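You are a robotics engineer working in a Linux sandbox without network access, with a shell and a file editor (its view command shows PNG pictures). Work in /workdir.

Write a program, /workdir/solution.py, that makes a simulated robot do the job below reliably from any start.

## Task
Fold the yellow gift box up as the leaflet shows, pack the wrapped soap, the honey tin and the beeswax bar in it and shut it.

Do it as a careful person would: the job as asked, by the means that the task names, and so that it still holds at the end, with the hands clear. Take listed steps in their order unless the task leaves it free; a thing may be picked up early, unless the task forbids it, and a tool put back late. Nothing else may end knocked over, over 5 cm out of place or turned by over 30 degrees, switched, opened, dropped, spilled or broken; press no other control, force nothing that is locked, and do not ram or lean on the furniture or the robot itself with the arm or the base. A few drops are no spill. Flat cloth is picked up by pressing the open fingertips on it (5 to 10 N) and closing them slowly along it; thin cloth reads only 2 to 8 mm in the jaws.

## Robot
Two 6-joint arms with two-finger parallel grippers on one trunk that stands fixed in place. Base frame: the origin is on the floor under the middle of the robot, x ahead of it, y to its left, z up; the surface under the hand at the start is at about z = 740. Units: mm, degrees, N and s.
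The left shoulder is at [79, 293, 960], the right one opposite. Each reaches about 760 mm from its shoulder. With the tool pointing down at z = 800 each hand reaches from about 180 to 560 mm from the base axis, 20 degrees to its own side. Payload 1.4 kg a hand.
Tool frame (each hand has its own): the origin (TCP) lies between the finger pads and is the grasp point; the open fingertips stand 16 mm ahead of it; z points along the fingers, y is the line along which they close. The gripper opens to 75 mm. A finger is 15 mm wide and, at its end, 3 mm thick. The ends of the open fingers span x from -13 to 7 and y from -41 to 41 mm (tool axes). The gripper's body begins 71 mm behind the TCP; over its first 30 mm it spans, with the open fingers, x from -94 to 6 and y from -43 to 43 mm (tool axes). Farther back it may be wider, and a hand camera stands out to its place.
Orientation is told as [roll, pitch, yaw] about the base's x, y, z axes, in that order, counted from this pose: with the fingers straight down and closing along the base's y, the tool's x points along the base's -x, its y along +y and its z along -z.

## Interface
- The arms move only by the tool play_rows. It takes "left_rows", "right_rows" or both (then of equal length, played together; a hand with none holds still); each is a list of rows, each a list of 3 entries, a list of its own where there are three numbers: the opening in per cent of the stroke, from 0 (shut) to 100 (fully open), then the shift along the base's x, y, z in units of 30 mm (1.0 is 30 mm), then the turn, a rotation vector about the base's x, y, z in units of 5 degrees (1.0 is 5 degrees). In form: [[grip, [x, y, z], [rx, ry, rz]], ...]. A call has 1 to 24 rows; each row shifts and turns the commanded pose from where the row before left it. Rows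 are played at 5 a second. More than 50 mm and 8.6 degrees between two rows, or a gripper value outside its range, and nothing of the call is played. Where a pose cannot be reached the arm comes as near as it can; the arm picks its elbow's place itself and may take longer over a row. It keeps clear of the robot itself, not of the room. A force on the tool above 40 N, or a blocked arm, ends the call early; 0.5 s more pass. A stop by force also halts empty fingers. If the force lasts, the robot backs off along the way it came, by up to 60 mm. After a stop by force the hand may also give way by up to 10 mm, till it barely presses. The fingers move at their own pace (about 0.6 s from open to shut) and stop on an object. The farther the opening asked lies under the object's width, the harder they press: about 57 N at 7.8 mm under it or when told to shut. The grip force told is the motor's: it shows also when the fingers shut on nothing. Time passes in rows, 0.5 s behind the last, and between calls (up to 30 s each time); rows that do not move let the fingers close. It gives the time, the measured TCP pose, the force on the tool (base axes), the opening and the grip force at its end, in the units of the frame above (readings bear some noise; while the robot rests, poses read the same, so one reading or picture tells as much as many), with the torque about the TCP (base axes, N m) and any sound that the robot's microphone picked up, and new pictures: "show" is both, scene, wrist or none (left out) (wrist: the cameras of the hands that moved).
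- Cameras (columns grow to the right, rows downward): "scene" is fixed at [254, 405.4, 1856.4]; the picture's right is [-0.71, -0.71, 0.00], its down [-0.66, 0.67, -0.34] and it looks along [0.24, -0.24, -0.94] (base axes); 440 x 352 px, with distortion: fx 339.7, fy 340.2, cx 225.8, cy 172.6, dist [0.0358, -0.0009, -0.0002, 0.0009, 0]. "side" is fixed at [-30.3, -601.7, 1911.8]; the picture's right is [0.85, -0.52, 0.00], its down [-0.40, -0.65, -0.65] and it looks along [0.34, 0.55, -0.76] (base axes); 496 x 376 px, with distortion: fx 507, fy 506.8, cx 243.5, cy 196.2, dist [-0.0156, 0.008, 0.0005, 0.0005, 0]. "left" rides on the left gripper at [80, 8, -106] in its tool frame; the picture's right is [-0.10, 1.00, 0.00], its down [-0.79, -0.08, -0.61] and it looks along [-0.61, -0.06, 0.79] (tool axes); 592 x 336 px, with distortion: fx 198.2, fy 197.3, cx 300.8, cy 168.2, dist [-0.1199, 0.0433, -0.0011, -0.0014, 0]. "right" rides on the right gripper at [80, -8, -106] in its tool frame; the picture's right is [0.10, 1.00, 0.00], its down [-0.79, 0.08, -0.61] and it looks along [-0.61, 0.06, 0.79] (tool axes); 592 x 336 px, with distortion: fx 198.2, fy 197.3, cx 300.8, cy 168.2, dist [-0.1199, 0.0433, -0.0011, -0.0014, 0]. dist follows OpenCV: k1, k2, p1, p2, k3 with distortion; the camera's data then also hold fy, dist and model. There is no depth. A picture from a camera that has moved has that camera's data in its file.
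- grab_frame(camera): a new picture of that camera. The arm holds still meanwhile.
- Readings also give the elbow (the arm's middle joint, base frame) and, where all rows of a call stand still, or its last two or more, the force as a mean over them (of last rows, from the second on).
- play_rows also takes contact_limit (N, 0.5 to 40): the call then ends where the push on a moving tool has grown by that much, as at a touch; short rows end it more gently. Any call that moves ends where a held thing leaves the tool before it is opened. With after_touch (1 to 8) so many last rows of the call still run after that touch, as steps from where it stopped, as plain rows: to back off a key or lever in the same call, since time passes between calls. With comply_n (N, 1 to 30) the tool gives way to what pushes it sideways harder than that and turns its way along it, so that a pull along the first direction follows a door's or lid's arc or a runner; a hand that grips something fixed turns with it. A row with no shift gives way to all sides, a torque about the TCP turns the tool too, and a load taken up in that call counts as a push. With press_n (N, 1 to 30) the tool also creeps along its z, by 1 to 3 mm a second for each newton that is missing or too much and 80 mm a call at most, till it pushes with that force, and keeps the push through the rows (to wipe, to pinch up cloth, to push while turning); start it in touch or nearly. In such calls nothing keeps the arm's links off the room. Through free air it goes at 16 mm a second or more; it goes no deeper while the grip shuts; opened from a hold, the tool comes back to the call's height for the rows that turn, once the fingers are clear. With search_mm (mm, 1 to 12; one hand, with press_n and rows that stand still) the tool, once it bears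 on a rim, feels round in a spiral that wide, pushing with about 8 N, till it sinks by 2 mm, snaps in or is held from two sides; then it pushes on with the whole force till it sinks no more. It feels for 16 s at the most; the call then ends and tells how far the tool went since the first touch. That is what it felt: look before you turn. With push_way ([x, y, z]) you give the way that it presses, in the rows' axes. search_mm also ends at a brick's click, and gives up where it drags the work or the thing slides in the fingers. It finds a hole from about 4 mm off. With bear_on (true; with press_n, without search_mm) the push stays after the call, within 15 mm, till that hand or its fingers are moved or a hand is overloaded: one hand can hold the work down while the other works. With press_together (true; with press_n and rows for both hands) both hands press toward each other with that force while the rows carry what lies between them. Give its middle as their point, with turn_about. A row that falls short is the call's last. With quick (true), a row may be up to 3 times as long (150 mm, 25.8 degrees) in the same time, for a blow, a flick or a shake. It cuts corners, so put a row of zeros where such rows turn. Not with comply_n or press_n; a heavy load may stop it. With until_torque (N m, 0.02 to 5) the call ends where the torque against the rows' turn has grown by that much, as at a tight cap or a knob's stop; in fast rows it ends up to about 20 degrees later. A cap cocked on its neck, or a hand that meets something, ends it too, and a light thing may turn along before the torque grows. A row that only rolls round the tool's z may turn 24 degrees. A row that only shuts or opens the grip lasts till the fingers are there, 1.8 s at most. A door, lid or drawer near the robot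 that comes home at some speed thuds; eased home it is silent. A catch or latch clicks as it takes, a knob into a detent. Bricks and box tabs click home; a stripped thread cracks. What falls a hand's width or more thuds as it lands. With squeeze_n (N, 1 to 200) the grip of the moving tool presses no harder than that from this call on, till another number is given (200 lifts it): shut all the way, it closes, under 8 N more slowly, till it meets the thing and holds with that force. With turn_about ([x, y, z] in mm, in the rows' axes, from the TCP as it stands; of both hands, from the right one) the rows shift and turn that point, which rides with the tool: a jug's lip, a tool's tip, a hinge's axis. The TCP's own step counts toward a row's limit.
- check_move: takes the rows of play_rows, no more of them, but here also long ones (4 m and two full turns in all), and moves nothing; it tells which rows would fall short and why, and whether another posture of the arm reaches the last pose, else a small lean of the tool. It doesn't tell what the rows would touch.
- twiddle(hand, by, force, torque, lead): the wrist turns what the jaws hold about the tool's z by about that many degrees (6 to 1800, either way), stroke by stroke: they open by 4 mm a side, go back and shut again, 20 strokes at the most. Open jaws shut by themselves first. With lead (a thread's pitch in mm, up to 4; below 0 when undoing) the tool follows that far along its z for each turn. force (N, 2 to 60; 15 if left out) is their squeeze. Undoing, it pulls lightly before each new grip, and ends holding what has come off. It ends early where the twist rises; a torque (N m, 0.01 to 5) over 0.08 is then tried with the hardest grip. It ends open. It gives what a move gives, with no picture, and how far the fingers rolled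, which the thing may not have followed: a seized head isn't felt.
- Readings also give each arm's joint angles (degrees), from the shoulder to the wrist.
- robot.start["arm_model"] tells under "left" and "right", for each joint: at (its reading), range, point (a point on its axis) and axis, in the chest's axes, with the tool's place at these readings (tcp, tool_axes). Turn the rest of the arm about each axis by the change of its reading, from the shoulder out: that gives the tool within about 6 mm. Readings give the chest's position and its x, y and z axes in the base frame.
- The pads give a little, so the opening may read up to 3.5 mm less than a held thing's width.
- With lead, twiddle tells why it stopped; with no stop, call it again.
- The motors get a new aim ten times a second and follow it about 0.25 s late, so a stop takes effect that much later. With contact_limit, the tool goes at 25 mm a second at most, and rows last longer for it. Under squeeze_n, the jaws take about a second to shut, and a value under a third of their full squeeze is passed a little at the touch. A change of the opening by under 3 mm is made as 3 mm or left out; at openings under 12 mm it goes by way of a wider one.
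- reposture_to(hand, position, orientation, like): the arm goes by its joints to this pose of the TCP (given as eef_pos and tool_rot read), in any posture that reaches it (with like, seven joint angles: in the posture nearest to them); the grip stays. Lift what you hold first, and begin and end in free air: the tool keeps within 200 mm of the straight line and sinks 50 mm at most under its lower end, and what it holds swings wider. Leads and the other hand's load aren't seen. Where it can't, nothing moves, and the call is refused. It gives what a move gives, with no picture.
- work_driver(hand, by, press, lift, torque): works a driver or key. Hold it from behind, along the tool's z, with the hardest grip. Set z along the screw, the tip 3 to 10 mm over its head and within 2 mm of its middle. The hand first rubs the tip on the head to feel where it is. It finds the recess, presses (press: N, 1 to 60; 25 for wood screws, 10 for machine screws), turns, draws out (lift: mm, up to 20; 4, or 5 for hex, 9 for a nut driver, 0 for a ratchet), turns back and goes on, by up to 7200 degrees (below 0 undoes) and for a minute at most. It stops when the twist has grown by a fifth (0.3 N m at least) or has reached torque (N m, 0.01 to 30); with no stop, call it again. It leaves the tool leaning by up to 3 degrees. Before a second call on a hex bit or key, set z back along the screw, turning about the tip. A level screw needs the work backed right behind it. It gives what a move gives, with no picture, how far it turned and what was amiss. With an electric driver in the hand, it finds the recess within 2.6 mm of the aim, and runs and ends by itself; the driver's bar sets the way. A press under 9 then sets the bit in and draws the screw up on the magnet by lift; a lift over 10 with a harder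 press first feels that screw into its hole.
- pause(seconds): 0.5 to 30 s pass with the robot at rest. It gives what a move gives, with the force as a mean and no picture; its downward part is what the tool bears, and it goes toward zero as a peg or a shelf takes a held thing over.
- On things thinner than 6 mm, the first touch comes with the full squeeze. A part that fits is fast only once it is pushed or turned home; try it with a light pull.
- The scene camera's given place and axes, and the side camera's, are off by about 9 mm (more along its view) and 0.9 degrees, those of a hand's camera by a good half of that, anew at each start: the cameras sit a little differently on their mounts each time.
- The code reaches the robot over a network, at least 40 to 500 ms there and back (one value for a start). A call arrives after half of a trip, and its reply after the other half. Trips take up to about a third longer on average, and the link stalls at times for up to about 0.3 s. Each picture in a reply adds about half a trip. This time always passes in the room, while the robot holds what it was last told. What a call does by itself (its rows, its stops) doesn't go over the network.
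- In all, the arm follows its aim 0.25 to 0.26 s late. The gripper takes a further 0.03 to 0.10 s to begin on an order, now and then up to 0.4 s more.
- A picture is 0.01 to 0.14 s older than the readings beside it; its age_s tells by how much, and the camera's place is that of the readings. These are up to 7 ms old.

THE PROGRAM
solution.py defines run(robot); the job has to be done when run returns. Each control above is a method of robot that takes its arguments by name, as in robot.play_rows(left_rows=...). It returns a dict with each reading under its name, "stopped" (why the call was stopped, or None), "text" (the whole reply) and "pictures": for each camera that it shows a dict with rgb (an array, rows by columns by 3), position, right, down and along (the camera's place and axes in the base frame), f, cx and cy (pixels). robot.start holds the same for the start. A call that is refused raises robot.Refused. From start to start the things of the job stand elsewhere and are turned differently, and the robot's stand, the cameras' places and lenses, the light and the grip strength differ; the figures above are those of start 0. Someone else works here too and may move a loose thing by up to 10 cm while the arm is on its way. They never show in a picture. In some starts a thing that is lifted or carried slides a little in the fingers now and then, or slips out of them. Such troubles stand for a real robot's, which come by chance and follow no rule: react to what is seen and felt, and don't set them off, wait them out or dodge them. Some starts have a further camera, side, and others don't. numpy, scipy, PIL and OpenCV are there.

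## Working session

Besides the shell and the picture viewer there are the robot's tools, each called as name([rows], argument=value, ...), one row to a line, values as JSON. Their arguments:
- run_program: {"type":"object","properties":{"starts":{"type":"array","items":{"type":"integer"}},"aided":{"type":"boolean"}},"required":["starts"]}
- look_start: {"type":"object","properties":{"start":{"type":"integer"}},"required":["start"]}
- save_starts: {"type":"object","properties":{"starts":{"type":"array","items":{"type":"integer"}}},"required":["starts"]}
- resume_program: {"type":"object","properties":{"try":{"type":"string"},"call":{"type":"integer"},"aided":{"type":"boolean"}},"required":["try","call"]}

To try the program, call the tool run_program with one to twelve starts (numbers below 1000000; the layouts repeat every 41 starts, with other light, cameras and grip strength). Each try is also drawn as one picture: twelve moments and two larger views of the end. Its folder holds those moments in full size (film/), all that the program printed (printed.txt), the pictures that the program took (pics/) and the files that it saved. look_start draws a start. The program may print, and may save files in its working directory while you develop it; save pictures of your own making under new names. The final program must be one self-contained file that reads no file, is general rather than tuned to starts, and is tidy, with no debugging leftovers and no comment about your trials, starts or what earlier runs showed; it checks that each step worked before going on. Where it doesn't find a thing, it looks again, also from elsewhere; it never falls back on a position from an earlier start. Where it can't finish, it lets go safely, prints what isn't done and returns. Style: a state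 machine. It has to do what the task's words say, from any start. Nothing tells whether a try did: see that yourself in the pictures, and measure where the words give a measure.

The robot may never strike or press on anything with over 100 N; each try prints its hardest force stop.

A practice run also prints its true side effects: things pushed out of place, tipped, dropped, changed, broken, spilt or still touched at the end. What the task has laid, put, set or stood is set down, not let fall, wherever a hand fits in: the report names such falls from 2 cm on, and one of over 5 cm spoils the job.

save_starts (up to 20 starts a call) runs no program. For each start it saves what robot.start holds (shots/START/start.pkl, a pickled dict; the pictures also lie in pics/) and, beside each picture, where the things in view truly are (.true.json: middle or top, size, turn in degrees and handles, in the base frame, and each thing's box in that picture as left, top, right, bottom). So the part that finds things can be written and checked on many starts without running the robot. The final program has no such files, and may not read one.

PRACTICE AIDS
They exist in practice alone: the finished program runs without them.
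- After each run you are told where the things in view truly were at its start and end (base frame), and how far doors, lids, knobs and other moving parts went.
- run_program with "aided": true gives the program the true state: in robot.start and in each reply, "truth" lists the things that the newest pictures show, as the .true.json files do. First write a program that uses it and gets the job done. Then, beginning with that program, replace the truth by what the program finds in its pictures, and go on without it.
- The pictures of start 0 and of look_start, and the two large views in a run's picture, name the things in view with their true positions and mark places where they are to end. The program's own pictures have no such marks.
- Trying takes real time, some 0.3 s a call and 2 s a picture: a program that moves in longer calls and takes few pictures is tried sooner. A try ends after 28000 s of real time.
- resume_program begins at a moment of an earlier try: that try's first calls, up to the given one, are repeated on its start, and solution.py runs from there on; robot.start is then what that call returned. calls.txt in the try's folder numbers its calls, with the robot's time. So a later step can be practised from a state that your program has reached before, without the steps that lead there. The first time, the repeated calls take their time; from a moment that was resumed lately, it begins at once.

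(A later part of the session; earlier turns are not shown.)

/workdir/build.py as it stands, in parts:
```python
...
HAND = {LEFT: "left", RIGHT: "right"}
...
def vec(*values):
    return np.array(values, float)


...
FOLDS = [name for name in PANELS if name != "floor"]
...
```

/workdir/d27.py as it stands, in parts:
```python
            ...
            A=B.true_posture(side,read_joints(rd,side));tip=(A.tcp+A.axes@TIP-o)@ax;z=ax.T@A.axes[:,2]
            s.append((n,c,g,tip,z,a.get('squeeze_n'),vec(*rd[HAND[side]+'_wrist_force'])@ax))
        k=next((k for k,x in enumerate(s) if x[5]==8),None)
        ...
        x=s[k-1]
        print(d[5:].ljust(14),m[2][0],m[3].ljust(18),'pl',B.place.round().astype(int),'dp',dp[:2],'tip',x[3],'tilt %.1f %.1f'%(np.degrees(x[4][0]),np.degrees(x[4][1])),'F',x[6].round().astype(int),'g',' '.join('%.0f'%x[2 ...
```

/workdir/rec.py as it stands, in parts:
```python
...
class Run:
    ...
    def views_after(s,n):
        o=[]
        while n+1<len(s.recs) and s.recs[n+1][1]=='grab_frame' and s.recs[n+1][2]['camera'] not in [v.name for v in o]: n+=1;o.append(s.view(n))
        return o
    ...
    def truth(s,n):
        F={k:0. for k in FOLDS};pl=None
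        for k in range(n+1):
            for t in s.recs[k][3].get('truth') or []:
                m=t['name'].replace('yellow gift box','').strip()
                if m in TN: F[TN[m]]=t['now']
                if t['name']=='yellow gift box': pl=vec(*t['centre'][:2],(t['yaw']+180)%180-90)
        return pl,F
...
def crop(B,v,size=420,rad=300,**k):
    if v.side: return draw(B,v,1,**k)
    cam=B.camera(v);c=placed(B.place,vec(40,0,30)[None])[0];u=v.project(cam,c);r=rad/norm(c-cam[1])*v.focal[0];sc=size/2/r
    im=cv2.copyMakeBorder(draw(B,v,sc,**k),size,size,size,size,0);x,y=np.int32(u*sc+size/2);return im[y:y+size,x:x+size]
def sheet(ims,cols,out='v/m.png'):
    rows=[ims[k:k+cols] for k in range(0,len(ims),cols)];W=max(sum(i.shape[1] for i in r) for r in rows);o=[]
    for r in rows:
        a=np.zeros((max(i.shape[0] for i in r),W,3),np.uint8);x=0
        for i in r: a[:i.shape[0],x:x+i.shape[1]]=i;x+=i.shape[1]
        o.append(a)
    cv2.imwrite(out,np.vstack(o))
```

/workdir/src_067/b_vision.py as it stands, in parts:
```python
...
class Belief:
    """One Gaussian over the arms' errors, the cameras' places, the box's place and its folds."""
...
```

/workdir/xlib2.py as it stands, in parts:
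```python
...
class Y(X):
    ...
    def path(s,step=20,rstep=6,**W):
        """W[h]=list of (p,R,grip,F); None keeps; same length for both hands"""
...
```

```bash
cd /workdir; sed -n 1,40p runs/067_start226/trace.txt | tail -5; awk '$1>=44 && $1<=62' runs/067_start226/trace.txt | cut -c1-150; awk '$1>=44 && $1<=56' runs/065_start62/trace.txt | cut -c1-150
```

```text
 53  83.4  pause 3        g57.7/9.3  
 53  83.4 TROUBLE the left fingers are 57.7 mm apart, not 60 to 72 ['crease_front', 'follow', 'follow', 'verify']
 54  84.7  play_ L3       g58.3/9.3  
 55  86.0  play_ L3       g58.3/9.3  
 56  86.8  repos          g58.3/9.3  
 44  56.4   goods ['scene', 'side', 'right'] [('soap', array([ 767., -139.,  107.]), array([-4. ,  6.4, -1.9])), (' bar', array([ 683., -172.,  116.])
 44  56.4   room dplace [-3.9  5.   0.3]  True edge 321 board [ 683.4 -166.7  111. ] None [('soap', array([ -4. ,   6.4, 178.1])), (' bar', array([ -5
 44  56.4 CREASE_FRONT  at [471. 226.  -4.]  | true 
 44  56.4   begin left crease_front [34, 1, 35, 20]
 45  68.5  play_ L20      g75.0/9.3  
 47  68.5   look [1] dplace [-3.6  3.5  0.4] 
 48  70.6  play_ L4       g75.0/9.3  
 49  73.5  play_ L11      g75.0/9.3  
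 50  75.3  play_ L1 8     g59.8/9.3  box[474. 221.  -3.] t0 
 51  77.1  pause 1.2      g59.8/9.3  
 52  79.8  play_ L10      g57.7/9.3  
 53  83.4  pause 3        g57.7/9.3  
 53  83.4 TROUBLE the left fingers are 57.7 mm apart, not 60 to 72 ['crease_front', 'follow', 'follow', 'verify']
 54  84.7  play_ L3       g58.3/9.3  
 55  86.0  play_ L3       g58.3/9.3  
 56  86.8  repos          g58.3/9.3  
 57  87.7  repos          g58.3/9.3  
 58  88.7  play_ R2       g58.3/9.3  
 59  93.6  play_ L21      g58.3/9.3  
 44  57.7   goods ['scene', 'side', 'right'] [('soap', array([ 776., -146.,  108.]), array([ 5.4, -1.1, -0.8])), (' bar', array([ 692., -179.,  115.])
 44  57.7   room dplace [ 5.3 -0.9  0.3]  True edge 330 board [ 692.6 -174.   111. ] None [('soap', array([  5.4,  -1.1, 179.2])), (' bar', array([  3
 44  57.7 CREASE_FRONT  at [480. 220.  -4.]  | true 
 44  57.7   begin left crease_front [34, 1, 35, 20]
 45  69.0  play_ L20      g74.8/10.0  
 47  69.0   look [1] dplace [ 5.3 -0.8  0.3] 
 48  70.8  play_ L4       g74.8/10.0  
 49  73.7  play_ L11      g74.8/10.0  
 50  79.3  play_ L1 8     g65.0/10.0  box[473. 221.  -3.] t0 
 51  81.1  pause 1.2      g65.0/10.0  
 52  83.8  play_ L10      g64.8/10.0 F33 
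 53  87.3  pause 3        g64.8/10.0  
 54  90.0  play_ L10 200  g74.8/10.0 F11 box[473. 221.  -4.] t0 
 54  90.0 RAISE_FRONT  at [480. 220.  -4.]  | true F11
 55  96.1  play_ L24      g0.0/10.0  
 55  96.1   begin right press [33, 70]
 56 100.5  play_ R19      g0.0/0.0  
```

```bash
cd /workdir; python3 - <<'EOF'
s=open('d27.py').read()
s=s.replace("vec(*rd[HAND[side]+'_wrist_force'])@ax))","vec(*rd[HAND[side]+'_wrist_force'])@ax,rd['t'],rd[HAND[side]+'_gripper_force']))")
s=s[:s.index("        print(d[5:]")]+"""        y=s[k+1];half=(75-y[2])/2;dx=y[3][0]-x[3][0]
        print(d[5:].ljust(13),m[3].ljust(18),'x0 %.1f z0 %.1f dz %.1f tilt %.1f>%.1f'%(x[3][0],x[3][2],y[3][2]-x[3][2],np.degrees(x[4][0]),np.degrees(y[4][0])),'outer %.1f anchor %.1f'%(half+dx,dx-half),'dt %.1f'%(s[k][7]-x[7]),'gf %.1f'%y[8],'g',' '.join('%.0f'%x[2] for x in s[k+1:k+3]),'BAD'*('TROUBLE' in L[e]))
"""
open('d28.py','w').write(s)
EOF
python3 d28.py; python3 - <<'EOF'
import sys;sys.path.insert(0,'/workdir')
import os;os.chdir('/workdir')
from rec import *
for nm in('067_start226','065_start62'):
    R=Run(nm);print(R.recs[50][2],R.recs[50][3]['text'][:700])
EOF
```

```text
061_start1    [34, -1, -35, 20]  x0 -95.7 z0 0.6 dz -0.1 tilt 1.6>1.8 outer 4.6 anchor -1.6 dt 5.8 gf 8.2 g 69 69 
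061_start12   [43, 1, 35, 22.0]  x0 -99.4 z0 -1.7 dz -0.1 tilt 1.2>1.5 outer 6.3 anchor -3.1 dt 5.8 gf 9.7 g 66 66 
061_start13   [43, -1, -35, 20]  x0 -96.3 z0 0.4 dz 0.3 tilt 1.6>1.8 outer 6.7 anchor -1.7 dt 5.6 gf 9.5 g 67 66 
061_start16   [43, 1, 35, 22.0]  x0 -99.6 z0 -1.2 dz 0.1 tilt 1.2>1.5 outer 5.4 anchor -2.7 dt 5.6 gf 6.1 g 67 66 
061_start26   [34, 1, -35, 20]   x0 -99.0 z0 -1.2 dz 0.2 tilt 1.2>1.4 outer 5.7 anchor -2.3 dt 5.7 gf 8.9 g 67 67 
061_start28   [34, 1, 35, 22.0]  x0 -99.6 z0 -2.7 dz -0.1 tilt 0.9>1.1 outer 6.1 anchor -3.1 dt 5.6 gf 5.3 g 66 58 BAD
061_start28   [34, 1, 35, 26.0]  x0 -101.9 z0 -3.0 dz 0.0 tilt 0.2>0.5 outer 7.9 anchor -1.6 dt 5.6 gf 9.8 g 66 66 
061_start29   [43, -1, 35, 20]   x0 -96.0 z0 0.8 dz 0.3 tilt 1.6>1.8 outer 6.0 anchor -4.5 dt 5.7 gf 7.2 g 64 64 
061_start30   [34, 1, 35, 20]    x0 -98.8 z0 -1.4 dz 0.1 tilt 1.4>1.7 outer 6.9 anchor -3.7 dt 5.7 gf 7.2 g 64 64 
061_start37   [34, 1, 35, 22.0]  x0 -97.3 z0 -0.8 dz -0.5 tilt 1.3>1.4 outer 4.5 anchor -4.2 dt 5.6 gf 6.4 g 66 66 
061_start38   [43, 1, 35, 22.0]  x0 -102.6 z0 -3.1 dz 0.0 tilt 0.6>1.4 outer 10.1 anchor -2.7 dt 5.6 gf 10.6 g 62 62 
061_start5    [43, 1, 35, 22.0]  x0 -102.5 z0 -2.7 dz 0.5 tilt 0.7>1.3 outer 8.1 anchor -1.4 dt 5.7 gf 10.5 g 66 66 
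061_start7    [34, 1, 35, 20]    x0 -99.3 z0 -2.3 dz -0.1 tilt 1.6>2.0 outer 7.2 anchor -1.7 dt 6.0 gf 6.0 g 66 66 
062_start45   [43, -1, 35, 20]   x0 -98.6 z0 -0.5 dz 0.0 tilt 1.0>1.4 outer 7.7 anchor -2.0 dt 5.6 gf 11.4 g 65 65 
062_start47   [43, -1, 35, 20]   x0 -98.8 z0 -0.7 dz 0.3 tilt 1.3>1.6 outer 5.2 anchor -2.1 dt 5.5 gf 4.9 g 68 67 
062_start50   [43, 1, 35, 22.0]  x0 -100.5 z0 -1.0 dz -0.1 tilt 1.0>1.5 outer 8.1 anchor -1.6 dt 5.5 gf 6.4 g 65 65 
062_start51   [52, 1, 35, 22.0]  x0 -96.4 z0 -0.4 dz 0.0 tilt 1.6>1.9 outer 6.9 anchor -4.0 dt 5.9 gf 10.6 g 64 64 
062_start55   [34, 1, 35, 20]    x0 -99.4 z0 -1.1 dz -0.2 tilt 1.4>1.6 outer 6.4 anchor -3.1 dt 5.8 gf 10.2 g 66 66 
062_start56   [52, -1, 35, 20]   x0 -97.0 z0 -0.7 dz 0.2 tilt 1.6>1.8 outer 5.2 anchor -3.2 dt 5.7 gf 6.4 g 67 66 
062_start58   [52, 1, 35, 22.0]  x0 -97.4 z0 -2.0 dz -0.1 tilt 1.3>1.6 outer 6.8 anchor -1.8 dt 5.6 gf 9.4 g 66 66 
062_start59   [34, 1, 35, 20]    x0 -97.8 z0 -2.3 dz 0.1 tilt 1.2>1.3 outer 4.9 anchor -1.7 dt 5.6 gf 8.4 g 68 68 
062_start60   [43, 1, -35, 20]   x0 -100.8 z0 -4.2 dz 0.1 tilt 1.1>1.3 outer 5.3 anchor -2.6 dt 5.8 gf 6.3 g 67 67 
062_start61   [34, 1, 35, 20]    x0 -101.5 z0 -1.0 dz 0.0 tilt 0.9>1.2 outer 7.1 anchor -3.9 dt 5.9 gf 8.1 g 64 64 
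062_start63   [43, -1, 35, 20]   x0 -100.8 z0 -2.1 dz -0.1 tilt 0.6>1.1 outer 6.7 anchor -2.7 dt 5.7 gf 10.6 g 66 65 
062_start64   [43, -1, 35, 24]   x0 -99.2 z0 -0.4 dz 0.1 tilt 1.1>1.3 outer 5.8 anchor -1.9 dt 5.8 gf 7.5 g 67 67 
065_start45   [43, -1, 35, 20]   x0 -99.2 z0 -0.4 dz 0.0 tilt 1.0>1.5 outer 8.5 anchor -1.6 dt 5.6 gf 7.6 g 65 65 
065_start47   [43, -1, 35, 20]   x0 -97.9 z0 -0.4 dz -0.2 tilt 1.4>1.6 outer 3.7 anchor -4.0 dt 5.6 gf 9.4 g 67 67 
065_start50   [43, 1, 35, 22.0]  x0 -99.7 z0 -0.6 dz -0.3 tilt 1.3>1.5 outer 6.6 anchor -2.4 dt 5.6 gf 8.3 g 66 66 
065_start62   [34, 1, 35, 20]    x0 -99.7 z0 -1.1 dz -0.1 tilt 1.3>1.5 outer 6.7 anchor -3.3 dt 5.6 gf 9.6 g 65 65 
065_start65   [43, -1, 35, 22.0] x0 -101.6 z0 -2.4 dz -0.4 tilt 0.9>1.0 outer 5.8 anchor -3.4 dt 5.9 gf 11.7 g 66 65 
065_start68   [43, 1, 35, 22.0]  x0 -100.2 z0 -2.1 dz -0.3 tilt 1.0>1.2 outer 6.8 anchor -4.3 dt 5.6 gf 8.7 g 64 55 BAD
065_start68   [43, 1, 35, 26.0]  x0 -101.5 z0 -2.8 dz 0.1 tilt 0.3>1.0 outer 8.6 anchor -0.9 dt 5.5 gf 9.3 g 66 65 
065_start72   [34, 1, 35, 20]    x0 -98.4 z0 0.6 dz -0.2 tilt 1.5>1.9 outer 6.5 anchor -3.9 dt 5.5 gf 6.7 g 65 64 
065_start73   [52, 1, 35, 22.0]  x0 -95.8 z0 -1.4 dz -0.1 tilt 1.5>1.7 outer 4.9 anchor -3.8 dt 5.9 gf 5.3 g 66 66 
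065_start74   [43, 1, 35, 20]    x0 -100.5 z0 -0.6 dz 0.0 tilt 1.2>1.7 outer 9.0 anchor -1.7 dt 5.7 gf 10.4 g 64 64 
065_start75   [34, 1, 35, 22.0]  x0 -98.4 z0 -0.2 dz -0.2 tilt 1.2>1.4 outer 4.6 anchor -3.3 dt 5.6 gf 6.5 g 67 67 
065_start76   [43, -1, -35, 22.0] x0 -100.9 z0 0.3 dz -0.6 tilt 0.9>1.7 outer 9.6 anchor -2.1 dt 5.8 gf 4.9 g 63 63 
065_start77   [43, 1, 35, 22.0]  x0 -97.7 z0 -1.9 dz 0.2 tilt 1.4>1.6 outer 5.8 anchor -3.3 dt 5.6 gf 5.7 g 66 66 
067_start104  [43, -1, 35, 20]   x0 -100.7 z0 -1.9 dz -0.1 tilt 0.9>0.8 outer 5.8 anchor -8.4 dt 4.0 gf 7.2 g 61 56 BAD
067_start104  [43, -1, 35, 24]   x0 -101.5 z0 -2.5 dz -0.0 tilt 0.7>1.0 outer 6.2 anchor -2.7 dt 5.8 gf 7.2 g 66 66 
067_start105  [43, -1, 35, 22.0] x0 -99.7 z0 -0.1 dz -0.1 tilt 1.2>1.4 outer 6.4 anchor -2.2 dt 5.7 gf 4.8 g 66 66 
067_start107  [43, 1, 35, 22.0]  x0 -97.6 z0 -0.3 dz -0.1 tilt 1.4>1.6 outer 7.2 anchor -3.5 dt 6.6 gf 7.3 g 64 64 
067_start162  [34, 1, 35, 20]    x0 -99.4 z0 -2.0 dz -0.5 tilt 1.2>1.5 outer 7.5 anchor -3.5 dt 5.6 gf 7.3 g 64 64 
067_start226  [34, 1, 35, 20]    x0 -100.9 z0 -2.5 dz -0.6 tilt 1.1>2.0 outer 12.2 anchor -3.0 dt 1.8 gf 7.1 g 60 58 BAD
067_start226  [34, 1, 35, 24]    x0 -102.3 z0 -2.8 dz 0.2 tilt 0.9>1.4 outer 10.6 anchor -3.0 dt 5.6 gf 5.5 g 61 56 BAD
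067_start226  [34, 1, 35, 28]    x0 -101.7 z0 -2.5 dz -0.2 tilt 1.0>1.9 outer 10.3 anchor -1.8 dt 5.7 gf 7.3 g 63 62 BAD
067_start226  [34, 1, 35, 28]    x0 -103.1 z0 -2.7 dz -0.3 tilt 0.9>1.8 outer 11.0 anchor -1.1 dt 5.7 gf 5.8 g 63 58 BAD
067_start226  [34, 1, 35, 28]    x0 -104.4 z0 -2.4 dz 0.0 tilt 0.5>1.5 outer 12.2 anchor -1.4 dt 5.7 gf 7.3 g 61 56 BAD
067_start78   [34, 1, 35, 22.0]  x0 -98.5 z0 -0.9 dz -0.2 tilt 1.2>1.4 outer 4.6 anchor -3.7 dt 5.6 gf 6.1 g 67 66 
067_start84   [43, -1, 35, 24.0] x0 -101.9 z0 -3.2 dz -0.1 tilt 0.9>1.5 outer 8.9 anchor -1.7 dt 5.9 gf 9.8 g 64 64 
067_start85   [34, -1, -35, 20]  x0 -95.1 z0 -0.1 dz -0.0 tilt 1.7>1.9 outer 4.3 anchor -2.9 dt 5.6 gf 7.2 g 68 68 
067_start89   [34, 1, 35, 20]    x0 -99.3 z0 -2.3 dz -0.1 tilt 1.5>1.8 outer 6.8 anchor -1.0 dt 5.7 gf 11.6 g 67 67 
067_start93   [43, -1, 35, 26.0] x0 -100.5 z0 -1.0 dz 0.2 tilt 0.7>0.9 outer 6.5 anchor -1.1 dt 5.7 gf 6.7 g 67 67 
067_start94   [52, -1, 35, 22.0] x0 -101.7 z0 -2.0 dz -0.1 tilt 0.6>1.0 outer 6.8 anchor -3.1 dt 5.6 gf 7.4 g 65 57 BAD
067_start94   [52, -1, 35, 26.0] x0 -102.6 z0 -1.7 dz -0.3 tilt 0.6>0.8 outer 6.3 anchor -2.8 dt 5.6 gf 4.4 g 66 56 BAD
067_start94   [43, 1, 35, 28]    x0 -99.7 z0 -2.3 dz -0.2 tilt 0.5>1.0 outer 6.2 anchor -1.7 dt 5.6 gf 9.6 g 67 67 
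067_start95   [43, -1, -35, 20]  x0 -95.8 z0 -0.1 dz -0.3 tilt 1.8>2.1 outer 7.1 anchor -2.1 dt 5.6 gf 6.6 g 66 66 
{'left_rows': [[76.0, [0.0, 0.0, 0.0], [0.0, 0.0, 0.0]]], 'squeeze_n': 8} t: 75.3
left_eef_pos: [372.3, 255.1, 751.9]
left_tool_rot: [4.0, -0.7, -95.0]
left_wrist_force: [-0.4, 0.1, 18.3]
left_mean force: [0.28, 1.44, 18.59]
left_moment: [0.12, -0.62, 0.05]
left_finger_gap: 59.8
left_gripper_force: 7.2
left_joint angles: [16.0, 29.1, 0.0, 126.5, 20.3, 90.0, -79.0]
left_elbow: [203.0, 259.0, 1191.1]
right_eef_pos: [256.0, -391.7, 1035.0]
right_tool_rot: [0.0, -9.7, -25.0]
right_wrist_force: [1.5, -0.3, 0.0]
right_mean force: [1.1, -0.23, 0.83]
right_moment: [0.05, -0.04, -0.04]
right_finger_gap: 9.3
right_gripper_force: 0.0
right_joint angles: [-25.0, -10.0, 0.0, 100.2, 80.1, 90.0, -0.1]
right_elbow: [36.1, -289.0, 1219.9]
left joints allow a turn about the tool's 
{'left_rows': [[76.0, [0.0, 0.0, 0.0], [0.0, 0.0, 0.0]]], 'squeeze_n': 8} t: 79.3
left_eef_pos: [378.9, 261.0, 754.9]
left_tool_rot: [-0.4, 0.5, -95.4]
left_wrist_force: [1.6, -0.2, 19.9]
left_mean force: [0.93, 0.15, 19.68]
left_moment: [-0.01, -0.45, 0.01]
left_finger_gap: 65.0
left_gripper_force: 9.7
left_joint angles: [14.9, 32.1, 0.0, 120.1, 28.3, 90.4, -80.4]
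left_elbow: [215.0, 258.9, 1184.0]
right_eef_pos: [258.4, -391.2, 1036.5]
right_tool_rot: [0.1, -10.1, -24.8]
right_wrist_force: [1.4, 0.4, 0.2]
right_mean force: [1.37, 0.04, 0.84]
right_moment: [0.02, -0.03, -0.01]
right_finger_gap: 10.0
right_gripper_force: 0.1
right_joint angles: [-24.7, -9.9, 0.0, 99.7, 80.1, 89.9, 0.0]
right_elbow: [36.9, -289.1, 1220.0]
left joints allow a turn about the tool's z
```

```bash
cd /workdir; cut -c1-200 runs/067_start84/log.txt | sed -n 20,80p; sed -n 1,300p src/b_vision.py
```

```text
 75 195.3 RAISE_FRONT  at [472. 244.  14.]  | true F15
 76 199.5   begin right press [33, 75]
 79 204.2   look [-1] dplace [-2.4 -0.7  0.3] 
 80 208.9   begin left raise_front [25, 70, -20]
 83 210.3   look [1] dplace [-2.8 -2.3  0.2] 
113 260.0   look [1] dplace [-2.4 -2.  -0. ] F 91/84 Rfe -8/-2 Lfe -6/-1
113 260.0 RAISE_FRONT  at [484. 247.  10.]  | true F84
115 271.8   begin right press [33, 75]
118 273.1   look [-1] dplace [-2.5 -1.7 -0. ] 
119 277.6   begin left raise_front [25, -100, -20]
122 279.0   look [1] dplace [-2.5 -1.5  0. ] 
137 310.7   look [1] dplace [-3.1 -1.3 -0.1] F 88/88 Lfe -8/-16
137 310.7 RAISE_BACK  at [483. 248.  10.]  | true F88 Rfe-16 Lfe-16
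137 310.7   begin left grip_front [45, 0, -1]
141 320.8   look [1] dplace [-3.1 -1.6 -0.1] 
143 326.2   carry left front [[471.0, 264.0, -10.0], [460.0, 280.0, -30.0]]
144 329.7   begin right raise_back []
147 331.9   look [-1] dplace [-2.  -2.8  0.1] 
151 342.5   begin left press [0, 140]
156 348.1   look [1] dplace [-2.2 -1.3  0.3] Lfe -10/-16 B 14/4 Lid -0/5
165 372.4   look [-1] dplace [-3.5 -1.4 -0. ] Lfe -10/-16 B 64/63 Lid -5/0
165 372.4 FOLD_EARS -1 at [454. 282. -32.]  | true F88 Rfe-16 Lfe-16 B63 Rw4
165 372.4   begin left grip_front [45, 0, -1]
168 377.5   look [1] dplace [-3.5 -1.5 -0.1] Lfe -10/-16
170 383.1   carry left front [[437.0, 291.0, -16.0], [420.0, 300.0, 0.0]]
172 388.1   begin right fold_ear ['front']
175 391.5   look [-1] dplace [-1.5 -1.4 -0.5] 
185 407.4   look [-1] dplace [-2.6 -1.6 -0.3] Rfe -2/81
185 407.4   begin right fold_ear ['back']
188 411.8   look [-1] dplace [-2.5 -1.5 -0.2] Rfe -2/81
197 426.4   look [-1] dplace [-2.7 -1.3 -0.2] Rfe -2/81 B 55/54 Rbe 74/73
197 426.4 FOLD_EARS -1 at [422. 307.   1.] {'l': 'front'} | true F88 Rfe81 Lfe-16 B54 Rbe73 Lid-4 Rw4
198 430.7   begin right fold_ear ['front']
201 433.5   look [-1] dplace [-2.8 -1.2 -0.3] Rfe -2/81
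211 449.4   look [-1] dplace [-2.9 -1.6 -0.3] Rfe -4/82
211 449.4 FOLD_EARS -1 at [422. 306.   1.] {'l': 'front'} | true F88 Rfe82 Lfe-16 B54 Rbe73 Lid-4 Rw4
212 453.5   begin right fold_ear ['front']
215 455.1   look [-1] dplace [-3.1 -1.3 -0.3] Rfe -3/82
224 469.9   look [-1] dplace [-3.1 -1.6 -0.3] Rfe 78/82
224 469.9 CREASE_FLAP -1 at [422. 306.   1.] {'l': 'front'} | true F88 Rfe82 Lfe-16 B54 Rbe73 Lid-4 Rw4
224 469.9   begin right crease_flap []
227 474.9   look [-1] dplace [-3.1 -1.4 -0.3] 
240 498.5   look [-1] dplace [-4.1 -1.3  0. ] Ro 35/35 Rbe 78/73
240 498.5 FOLD_EARS 1 at [418. 305.   0.] {'l': 'front'} | true F89 Rfe82 Lfe-16 Ro35 B54 Rbe73 Lid-4 Rw4
240 498.5   carry left front [[409.0, 292.0, 0.0], [400.0, 280.0, 0.0]]
244 510.3   begin right grip_front [50, -30, 1]
248 516.0   look [-1] dplace [-3.  -1.2  0.4] Rbe 79/73
250 521.8   carry right front [[420.0, 230.0, 5.0], [440.0, 180.0, 10.0]]
252 526.7   begin left fold_ear ['front']
255 530.0   look [1] dplace [-2.6 -0.9  0. ] Rbe 79/73
265 546.0   look [1] dplace [-3.4 -0.8 -0.1] Lfe -0/82 Rbe 80/73
265 546.0   begin left fold_ear ['back']
268 550.4   look [1] dplace [-3.  -0.9 -0. ] Lfe -0/82 Rbe 81/73
275 562.8   look [1] dplace [-2.8 -0.2  0.2] Lfe -1/82 B 55/54 Rbe 80/73 Lbe 76/72
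275 562.8 FOLD_EARS 1 at [437. 180.  10.] {'r': 'front'} | true F89 Rfe82 Lfe82 Ro28 B54 Rbe73 Lbe72 Lid-4 Rw4
276 567.0   begin left fold_ear ['front']
279 569.6   look [1] dplace [-2.9 -0.4  0.2] Lfe -1/82 Rbe 80/73
288 584.1   look [1] dplace [-3.4 -0.7  0.2] Lfe -2/84 Rbe 81/73 Lbe 78/72
288 584.1 FOLD_EARS 1 at [437. 179.  10.] {'r': 'front'} | true F89 Rfe82 Lfe84 Ro28 B54 Rbe73 Lbe72 Lid-4 Rw4
289 588.0   begin left fold_ear ['front']
292 589.6   look [1] dplace [-3.3 -0.8  0.2] Lfe -2/84 Rbe 81/73 Lbe 78/72


# ------------------------------------------------------------------------------------- vision

# The fingers' outline as a hand's camera sees it: (z, y beyond the pad) along their flat face,
# and (z, x) along the far edge of the pad.
FINGER_FACE_X, FINGER_END_Z = 7.4, 12.85
FINGER_OUTER = [(15.7, -1.54), (11.7, 2.06), (7.7, 2.83), (2.7, 3.7), (-2.3, 4.6), (-7.3, 5.45),
                (-13.3, 6.65), (-19.3, 8.99), (-25.3, 11.49), (-31.3, 13.97), (-37.3, 16.48),
                (-43.3, 18.98)]
FINGER_INNER = [(10.7, -8.45), (5.7, -12.98), (-0.3, -18.02), (-6.3, -21.92), (-12.3, -25.87),
                (-18.3, -29.76), (-24.3, -33.88), (-30.3, -37.81), (-36.3, -41.96)]


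def read_joints(readings, side):
    return inverse(side, vec(*readings[HAND[side] + "_eef_pos"]),
                   from_rpy(readings[HAND[side] + "_tool_rot"]))


def sample(image, u, v, outside=0.0):
    return cv2.remap(image, np.float32(u), np.float32(v), cv2.INTER_LINEAR, borderValue=outside)


def grown(mask, radius):
    shape = cv2.getStructuringElement(cv2.MORPH_ELLIPSE, (2 * radius + 1,) * 2)
    return cv2.dilate(np.uint8(mask), shape)


class View:
    """A picture with its lens, its colour maps and the posture of the arm that took it."""

    def __init__(self, name, picture, readings):
        self.name, self.rgb = name, picture["rgb"]
        self.side = {"left": LEFT, "right": RIGHT}.get(name)
        self.focal, self.centre = vec(picture["f"], picture["fy"]), vec(picture["cx"], picture["cy"])
        self.dist = vec(*picture["dist"])
        u, _, v = np.linalg.svd(np.c_[picture["right"], picture["down"], picture["along"]])
        self.axes, self.position = u @ v, vec(*picture["position"])
        if self.side:
            self.q, self.gap = read_joints(readings, self.side), readings[name + "_finger_gap"]
            tool = Posture(self.side, self.q)
            self.axes, self.position = tool.axes.T @ self.axes, (self.position - tool.tcp) @ tool.axes
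        red, green, blue = cv2.split(cv2.GaussianBlur(np.float32(self.rgb), (0, 0), 0.6))
        total = (red + green + blue + 24) / 3
        self.yellow, self.warm = (green - blue) / total, (red - green) / total
        wood = (self.yellow > 0.22) & (self.warm > 0.6 * self.yellow)
        wood |= wood.sum() < 500
        self.light = np.maximum(red, green) / np.median(red[wood])
        self.gold = self.yellow - self.warm / 2
        self.gold -= np.median(self.gold[wood])
        # The robot is grey, black or white; where it stands, nothing is known of the card.
        robot = (self.yellow < 0.17) | (self.light < (0.42 if self.side else 0.3))
        self.usable = np.float32(1 - grown(robot, 3 if self.side else 2))
        self.coloured = np.float32(1 - grown(self.yellow < 0.17, 1))
        self.shade = np.log(total)
        self.card = np.clip((self.gold - 0.15) / 0.08, -1, 1) * self.usable

    def project(self, camera, points):
        seen = (points - camera[1]) @ camera[0]
        xy = seen[..., :2] / np.maximum(seen[..., 2], norm(seen[..., :2]) / 2.5 + 1e-6)[..., None]
        x, y, r2 = xy[..., 0], xy[..., 1], dot(xy, xy)
        k1, k2, p1, p2 = self.dist[:4]
        skew = np.stack([2 * p1 * x * y + p2 * (r2 + 2 * x * x),
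                         2 * p2 * x * y + p1 * (r2 + 2 * y * y)], -1)
        return (xy * (1 + k1 * r2 + k2 * r2 * r2)[..., None] + skew) * self.focal + self.centre

    def cast(self, camera, pixels, height):
        """Where the rays through these pixels meet the level plane at this height."""
        ideal = np.float64((pixels - self.centre) / self.focal).reshape(-1, 1, 2)
        xy = cv2.undistortPointsIter(ideal, np.eye(3), self.dist, None, None, (3, 40, 1e-6))
        rays = np.c_[xy.reshape(-1, 2), np.ones(len(xy))] @ camera[0].T
        return camera[1] + rays * ((camera[1][2] - height) / np.maximum(-rays[:, 2:], 0.05))

    def edge_rows(self, camera, points, along, outward):
        """For points on edges: pixels, the edges' normals there, and how a twist moves them."""
        pixels = self.project(camera, points)
        slopes = np.stack([self.project(camera, points + 0.1 * e) - pixels for e in (X, Y, Z)], -1) * 10
        tangent = np.einsum("nij,nj->ni", slopes, along)
        normal = tangent[:, ::-1] * (1, -1) / (norm(tangent)[:, None] + 1e-9)
        normal *= np.sign(dot(np.einsum("nij,nj->ni", slopes, outward), normal))[:, None]
        gradient = np.einsum("ni,nij->nj", normal, slopes)
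        return pixels, normal, np.c_[np.cross(points, gradient), gradient]

    def silhouette(self, camera, rims):
        mask = np.zeros(self.card.shape, np.float32)
        for rim in rims:
            cv2.fillPoly(mask, [np.int32(self.project(camera, rim) * 8)], 1, shift=3)
        return mask


def twists(axes, through=None):
    """Twists (6 x n) of a degree's turn about these axes, or of a millimetre's shift along them."""
    axes = np.atleast_2d(axes)
    if through is None:
        return np.c_[0 * axes, axes].T
    return np.radians(np.c_[axes, np.cross(through, axes)]).T


def find_edges(image, usable, pixels, normals, reach, width, floor):
    """Offset and height of the steepest fall along each normal, from a level above `floor`."""
    far = np.max(reach) + width / 2
    steps, span = np.arange(-far, far + 0.1, 0.25), int(width * 4)
    u, v = np.moveaxis(pixels[:, None] + steps[:, None] * normals[:, None], -1, 0)
    profile, offsets = sample(image, u, v), steps[span // 2:][:len(steps) - span]
    fall = (profile[:, :-span] - profile[:, span:]) * (profile[:, :-span] > floor)
    fall *= sample(usable, u, v)[:, span // 2:][:, :len(offsets)] > 0.9
    share = np.abs(offsets) / np.reshape(reach, (-1, 1))
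    best = (fall * (share <= 1) * (1 - 0.3 * share ** 2)).argmax(1)
    return offsets[best], fall[np.arange(len(best)), best]


def robust_step(information, drift, rows, errors, noise, scale):
    """The Gauss-Newton step, with outliers weighed down, and the information after it."""
    step = np.zeros(len(drift))
    for _ in range(4):
        weights = 1 / noise ** 2 / (1 + ((errors - rows @ step) / scale) ** 2)
        total = information + rows.T @ (rows * weights[:, None])
        step = np.linalg.solve(total, rows.T @ (weights * errors) - information @ drift)
    return step, total


def convincing(matched, seen, surprise):
    """Whether a fit has found enough of an outline, and near enough to where that was expected."""
    return matched >= max(25, 0.55 * seen) and surprise <= 60


def finger_outline(gap):
    """Points on the fingers' outline, with the outline's direction and its outward side."""
    points, along, outward = [], [], []
    for s in (-1, 1):
        lines = [([(FINGER_FACE_X, s * (gap / 2 + y), z) for z, y in FINGER_OUTER], s * Y)]
        if gap > 60:
            lines.append(([(x, s * gap / 2, z) for z, x in FINGER_INNER], -s * Y))
        for line, side in lines:
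            points += line + [(FINGER_FACE_X, s * (gap / 2 + 1), FINGER_END_Z)]
            along += list(np.gradient(np.array(line), axis=0)) + [Y]
            outward += [side] * len(line) + [Z]
    return np.array(points), np.array(along), np.array(outward)


class Belief:
    """One Gaussian over the arms' errors, the cameras' places, the box's place and its folds."""

    def __init__(self):
        blocks = {"place": ((400, 200, 0), (300, 300, 90))}
        blocks.update({name: ((0,), (0.4,)) for name in FOLDS})
        blocks.update({name: ((0,) * 6, (0.7,) * 3 + (7, 7, 10)) for name in ("scene", "side")})
        for side in HAND:
            blocks[side, "offset"] = ((0, -0.5, 0.7, 1.6, 0, 0), (1.5, 1.5, 1.5, 3, 3, 4))
            blocks[side, "sag"] = ((0, 0.09, 0.04, 0.6, 1.5, 0), (0.01, 0.04, 0.1, 0.5, 0.7, 0.01))
            blocks[side, "base"] = ((0, -1.4, 0, 7, 0, -5), (0.6, 0.6, 0.01, 5, 4, 4))
            blocks[side, "mount"] = ((0, 0, 0, -2, 0, 2.7), (0.4, 0.4, 0.4, 4, 3, 4))
        ends = np.cumsum([len(mean) for mean, _ in blocks.values()])
        self.slots = {key: np.arange(end - len(blocks[key][0]), end) for key, end in zip(blocks, ends)}
        self.mean = np.concatenate([mean for mean, _ in blocks.values()]).astype(float)
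        self.cov = np.diag(np.concatenate([sigma for _, sigma in blocks.values()]) ** 2.0)
        self.most_give = 89     # an arm that is aimed much farther beyond a contact counts as blocked

    def __getitem__(self, key):
        return self.mean[self.slots[key]]

    @property
    def place(self):
        return self["place"]

    @property
    def folds(self):
        return {name: self[name][0] for name in FOLDS}

    def reset(self, key, mean, sigma):
        slot = self.slots[key]
        self.cov[slot], self.cov[:, slot] = 0, 0
        self.mean[slot], self.cov[slot, slot] = mean, np.square(sigma)

    def loosen(self, key, sigma):
        self.cov[self.slots[key], self.slots[key]] += np.square(sigma)

    def true_posture(self, side, q):
        """Where the arm really is when its joints read q."""
        arm = Posture(side, q + self[side, "offset"] + self[side, "sag"] * Posture(side, q).weight_torques())
        turn, origin = rot(self[side, "base"][:3]), shoulder_of(side)
        shift = origin + self[side, "base"][3:] - turn @ origin
        arm.points, arm.tcp = arm.points @ turn.T + shift, arm.tcp @ turn.T + shift
        arm.hinges, arm.axes = arm.hinges @ turn.T, turn @ arm.axes
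        return arm

    def joints_for(self, side, tcp, axes):
        """What the joints read when the tool really is at this pose."""
        turn, origin = rot(self[side, "base"][:3]), shoulder_of(side)
        q = inverse(side, (tcp - origin - self[side, "base"][3:]) @ turn + origin, turn.T @ axes)
        return q - self[side, "offset"] - self[side, "sag"] * Posture(side, q).weight_torques()

    def camera(self, view):
        """Axes and position of a view's camera."""
        if not view.side:
            return rot(self[view.name][:3]) @ view.axes, view.position + self[view.name][3:]
        arm, mount = self.true_posture(view.side, view.q), self[view.side, "mount"]
        return arm.axes @ rot(mount[:3]) @ view.axes, arm.tcp + arm.axes @ (view.position + mount[3:])

    def camera_twists(self, view, position):
        moves = np.zeros((6, len(self.mean)))
        if not view.side:
            moves[:, self.slots[view.name]] = np.c_[twists(np.eye(3), position), twists(np.eye(3))]
            return moves
        side, arm = view.side, self.true_posture(view.side, view.q)
        joints = twists(arm.hinges, arm.points)
        moves[:, self.slots[side, "offset"]] = joints
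        moves[:, self.slots[side, "sag"]] = joints * Posture(side, view.q).weight_torques()
        moves[:, self.slots[side, "base"]] = np.c_[twists(np.eye(3), arm.points[0]), twists(np.eye(3))]
        moves[:, self.slots[side, "mount"]] = np.c_[twists(arm.axes.T, position), twists(arm.axes.T)]
        return moves

    def fit_mount(self, side, views):
        """Finds how a hand's camera sits on the hand from the fingers' outline in its pictures."""
        start, slot = self[side, "mount"], self.slots[side, "mount"]
        information, mount = np.linalg.inv(self.cov[np.ix_(slot, slot)]), start.copy()
        for reach in (20, 10, 4, 2, 2):
            rows, errors = [], []
            for view in views:
                camera = rot(mount[:3]) @ view.axes, view.position + mount[3:]
                pixels, normals, wrenches = view.edge_rows(camera, *finger_outline(view.gap))
                offsets, falls = find_edges(-view.light, 1 + 0 * view.light, pixels, normals, reach, 2, -0.6)
                moves = np.c_[twists(np.eye(3), camera[1]), twists(np.eye(3))]
                rows.append(-(wrenches @ moves)[falls > 0.14])
                errors.append(offsets[falls > 0.14])
            scale = max(0.6, reach / 4)
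            mount += robust_step(information, mount - start, np.vstack(rows), np.concatenate(errors),
                                 scale, scale)[0]
        self.reset((side, "mount"), mount, (0.3, 0.3, 0.3, 0.8, 0.8, 0.8))

    def rims(self, folds=None, place=None):
        place = self.place if place is None else place
        return [placed(place, rim) for rim in panel_points(folds or self.folds, "rim")]

    def card_edges(self):
        """Points on all edges of the card with their directions, and which folds carry them."""
        box_axes, origin = table_frame(self.place)
        folds, parts, hinges = self.folds, [], []
        for name, panel in PANELS.items():
            axes, shift = panel_frame(folds, name)
            axes, shift = box_axes @ axes, box_axes @ shift + origin
            ones = np.ones((len(panel.edge), 1))
            parts.append((panel.edge @ axes.T + shift, panel.normals @ axes.T, ones * axes[:, 2],
                          ones * [fold in lineage(name) for fold in FOLDS]))
            if name in FOLDS:
                hinges.append(twists(axes @ panel.hinge, axes @ panel.pivot + shift))
        return *map(np.vstack, zip(*parts)), np.hstack(hinges)

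    def outline_rows(self, view, camera, edges, rims):
        """The card's outline in a view: pixels, normals, pixels per mm and the Jacobian."""
        points, outward, faces, carried, hinges = edges
        pixels, normals, wrenches = view.edge_rows(camera, points, np.cross(faces, outward), outward)
        pixels += normals * np.abs(dot(wrenches[:, 3:], faces))[:, None] * CARD / 2
        zoom, mask = norm(wrenches[:, 3:]), view.silhouette(camera, rims)

        def at(image, offset):
            return sample(image, *(pixels + normals * np.reshape(offset, (-1, 1))).T[:, None])[0]

        keep = ((at(mask, 1.5) + at(mask, 3.5) < 0.2) & (at(mask, -2 - 1.5 * zoom) > 0.8)
                & (at(view.usable, -2) + at(view.usable, 2) > 1.9) & (zoom < 4))
        wrenches = wrenches[keep]
        rows = -wrenches @ self.camera_twists(view, camera[1])
        rows[:, self.slots["place"]] = wrenches @ np.c_[twists([X, Y]), twists(Z, vec(*self.place[:2], 0))]
        rows[:, [self.slots[name][0] for name in FOLDS]] = wrenches @ hinges * carried[keep]
        jitter = -wrenches @ np.c_[twists(np.eye(3), camera[1]), twists(np.eye(3))]
        return pixels[keep], normals[keep], zoom[keep], rows, np.c_[jitter, np.ones(len(jitter))]

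    def fit(self, views):
        """Fits the card's outline to these views. Keeps the result only if it is a good match."""
        start, size = self.mean.copy(), len(self.mean)
        # Each view has its own small error of turn, of shift, and of how far bright edges bloom.
        spreads = [np.repeat((0.2, 0.7, 0.3) if view.side else (0.02, 0.3, 0.4), (3, 3, 1)) for view in views]
        prior = block_diag(self.cov, np.diag(np.concatenate(spreads) ** 2))
        information, drift = np.linalg.inv(prior), np.zeros(len(prior))
        for narrowing in (1, 0.6, 0.35, 0.2, 0.1, 0.05):
            edges, rims, found, shares = self.card_edges(), self.rims(), [], []
            for view, slot in zip(views, np.arange(size, len(drift)).reshape(-1, 7)):
                axes, position = self.camera(view)
                camera = rot(drift[slot[:3]]) @ axes, position + drift[slot[3:6]]
                pixels, normals, zoom, rows, jitter = self.outline_rows(view, camera, edges, rims)
                if len(pixels) < 8:
                    continue
                rows = np.pad(rows, ((0, 0), (0, len(drift) - size)))
                rows[:, slot] = jitter
                slack = np.hypot(0.6, 1.2 * zoom)
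                reach = np.clip(2.5 * narrowing * np.sqrt(dot(rows @ prior, rows)), 2.5 * slack, 40)
                pixels += drift[slot[6]] * normals
                offsets, falls = find_edges(view.gold, view.usable, pixels, normals, reach, 3, 0.12)
                hit = falls > 0.09
                found.append([a[hit] for a in (rows, offsets, 2 * slack, np.maximum(0.8 * slack, reach / 4))])
                shares.append(((hit & (np.abs(offsets) < 1.6 * slack)).sum(), len(hit)))
            if not found:
                break
            step, total = robust_step(information, drift, *map(np.concatenate, zip(*found)))
            drift += step
            self.mean = start + drift[:size]
        matched, seen = np.sum(shares, 0) if shares else (0, 0)
        if not convincing(matched, seen, drift @ information @ drift):
            self.mean = start
            return False
```

```bash
cd /workdir; sed -n 300,372p src/b_vision.py; cat > d29.py <<'EOF'
from rec import *
R=Run('067_start84');ims=[]
for n in (182,221,262,285):
    l=[l for l in R.looks if l['n']>=n-3 and 'check' in l][0];n=l['n']
    B=Belief();B.mean=l['mean'].copy();pl,F=R.truth(n+3)
    for k in FOLDS: B.mean[B.slots[k]]=F[k]
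    print(n,l['check'])
    for v in R.views_after(n): ims.append(crop(B,v,336,220))
sheet(ims,3)
EOF
python3 d29.py
```

```text
            return False
        self.cov = np.linalg.inv(total)[:size, :size]
        return True

    def contour_score(self, view, camera, folds, name):
        """The length (mm) of a panel's visible edges that show in the shading, less those that do not."""
        panel, (axes, shift) = PANELS[name], panel_frame(folds, name)
        box_axes, origin = table_frame(self.place)
        points = panel.edge @ axes.T + shift
        shown = ~hidden(folds, (camera[1] - origin) @ box_axes, points)
        shown &= np.abs((panel.edge - panel.pivot) @ np.cross(panel.hinge, Z)) > CARD
        outward = panel.normals @ axes.T @ box_axes.T
        pixels, normals, _ = view.edge_rows(camera, placed(self.place, points),
                                            np.cross(box_axes @ axes[:, 2], outward), outward)
        across = np.linspace(-1, 1, 7)[:, None] * normals[:, None] * (3 if view.side else 1.5)
        u, v = np.moveaxis(pixels[:, None] + across, -1, 0)
        shown &= sample(view.coloured, u, v).min(1) > 0.9
        return 6 * (np.clip(np.ptp(sample(view.shade, u, v), axis=1) / 0.07 - 1.5, -1, 1) * shown).sum()

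    def sweep(self, views, name, angles, doubt):
        """Sets a fold to the angle that fits the views best; a change has to outweigh the doubt (mm2)."""
        folds, cameras = self.folds, [self.camera(view) for view in views]
        moving = [name in lineage(panel) for panel in PANELS]
        fixed = [rim for rim, moves in zip(self.rims(), moving) if not moves]
        pivot = placed(self.place, on_panel(folds, name, *PANELS[name].pivot[:2])[None])[0]
        evidence = [view.card * (1 - view.silhouette(camera, fixed))
                    * (max(norm(camera[1] - pivot), 150) / view.focal[0]) ** 2
                    for view, camera in zip(views, cameras)]
        angles, scores = np.r_[folds[name], angles], []
        for angle in angles:
            shape = {**folds, name: angle}
            rims = list(itertools.compress(self.rims(shape), moving))
            scores.append(sum(float(np.vdot(area, view.silhouette(camera, rims)))
                              + 5 * self.contour_score(view, camera, shape, name)
                              for view, camera, area in zip(views, cameras, evidence)))
        scores = np.array(scores) - doubt * np.minimum(np.abs(angles - folds[name]) / 20, 1)
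        self.reset(name, angles[scores.argmax()], 4)

    def locate(self, view, turn, distance):
        """Searches a fixed camera's picture for the box, within this turn and distance."""
        camera, cell, half = self.camera(view), 5, 66
        steps = np.arange(-half - distance // cell, half + distance // cell + 1) * cell
        ground = np.stack(np.meshgrid(steps, steps, [0]), -1)[:, :, 0] + vec(*self.place[:2], TABLE)
        evidence = sample(view.card, *np.moveaxis(view.project(camera, ground), -1, 0))
        best = (-np.inf,)
        for yaw in self.place[2] + np.arange(-turn, turn + 1, 4):
            shape = np.zeros((2 * half + 1,) * 2, np.uint8)
            for rim in self.rims(place=vec(*self.place[:2], yaw)):
                shadow = camera[1] + (rim - camera[1]) * (camera[1][2] - TABLE) / (camera[1][2] - rim[:, 2:])
                cv2.fillPoly(shape, [np.int32(((shadow[:, :2] - self.place[:2]) / cell + half) * 8)], 1, shift=3)
            pattern = np.float32(shape) * 1.3 - np.float32(grown(shape, 3)) * 0.3
            _, score, _, spot = cv2.minMaxLoc(cv2.matchTemplate(evidence, pattern, cv2.TM_CCORR))
            best = max(best, (score, *(self.place[:2] + steps[np.add(spot, half)]), yaw))
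        self.reset("place", best[1:], (15, 15, 4))


@dataclass(frozen=True)
class Good:
    """A thing to pack: its size, and where in the box's frame its underside goes."""
    name: str
    length: float
    width: float
    height: float
    berth: tuple

    @property
    def round(self):
        return self.length == self.width

    def shift(self, place, other):
        """How far the good's corners have come from one place to the other."""
        x, y, turn = place - other
        return norm(vec(x, y, 0 if self.round else 0.6 * ((turn + 90) % 180 - 90)))
182 ['right front ear']
221 ['right front ear']
262 ['left front ear']
285 ['left front ear']
```

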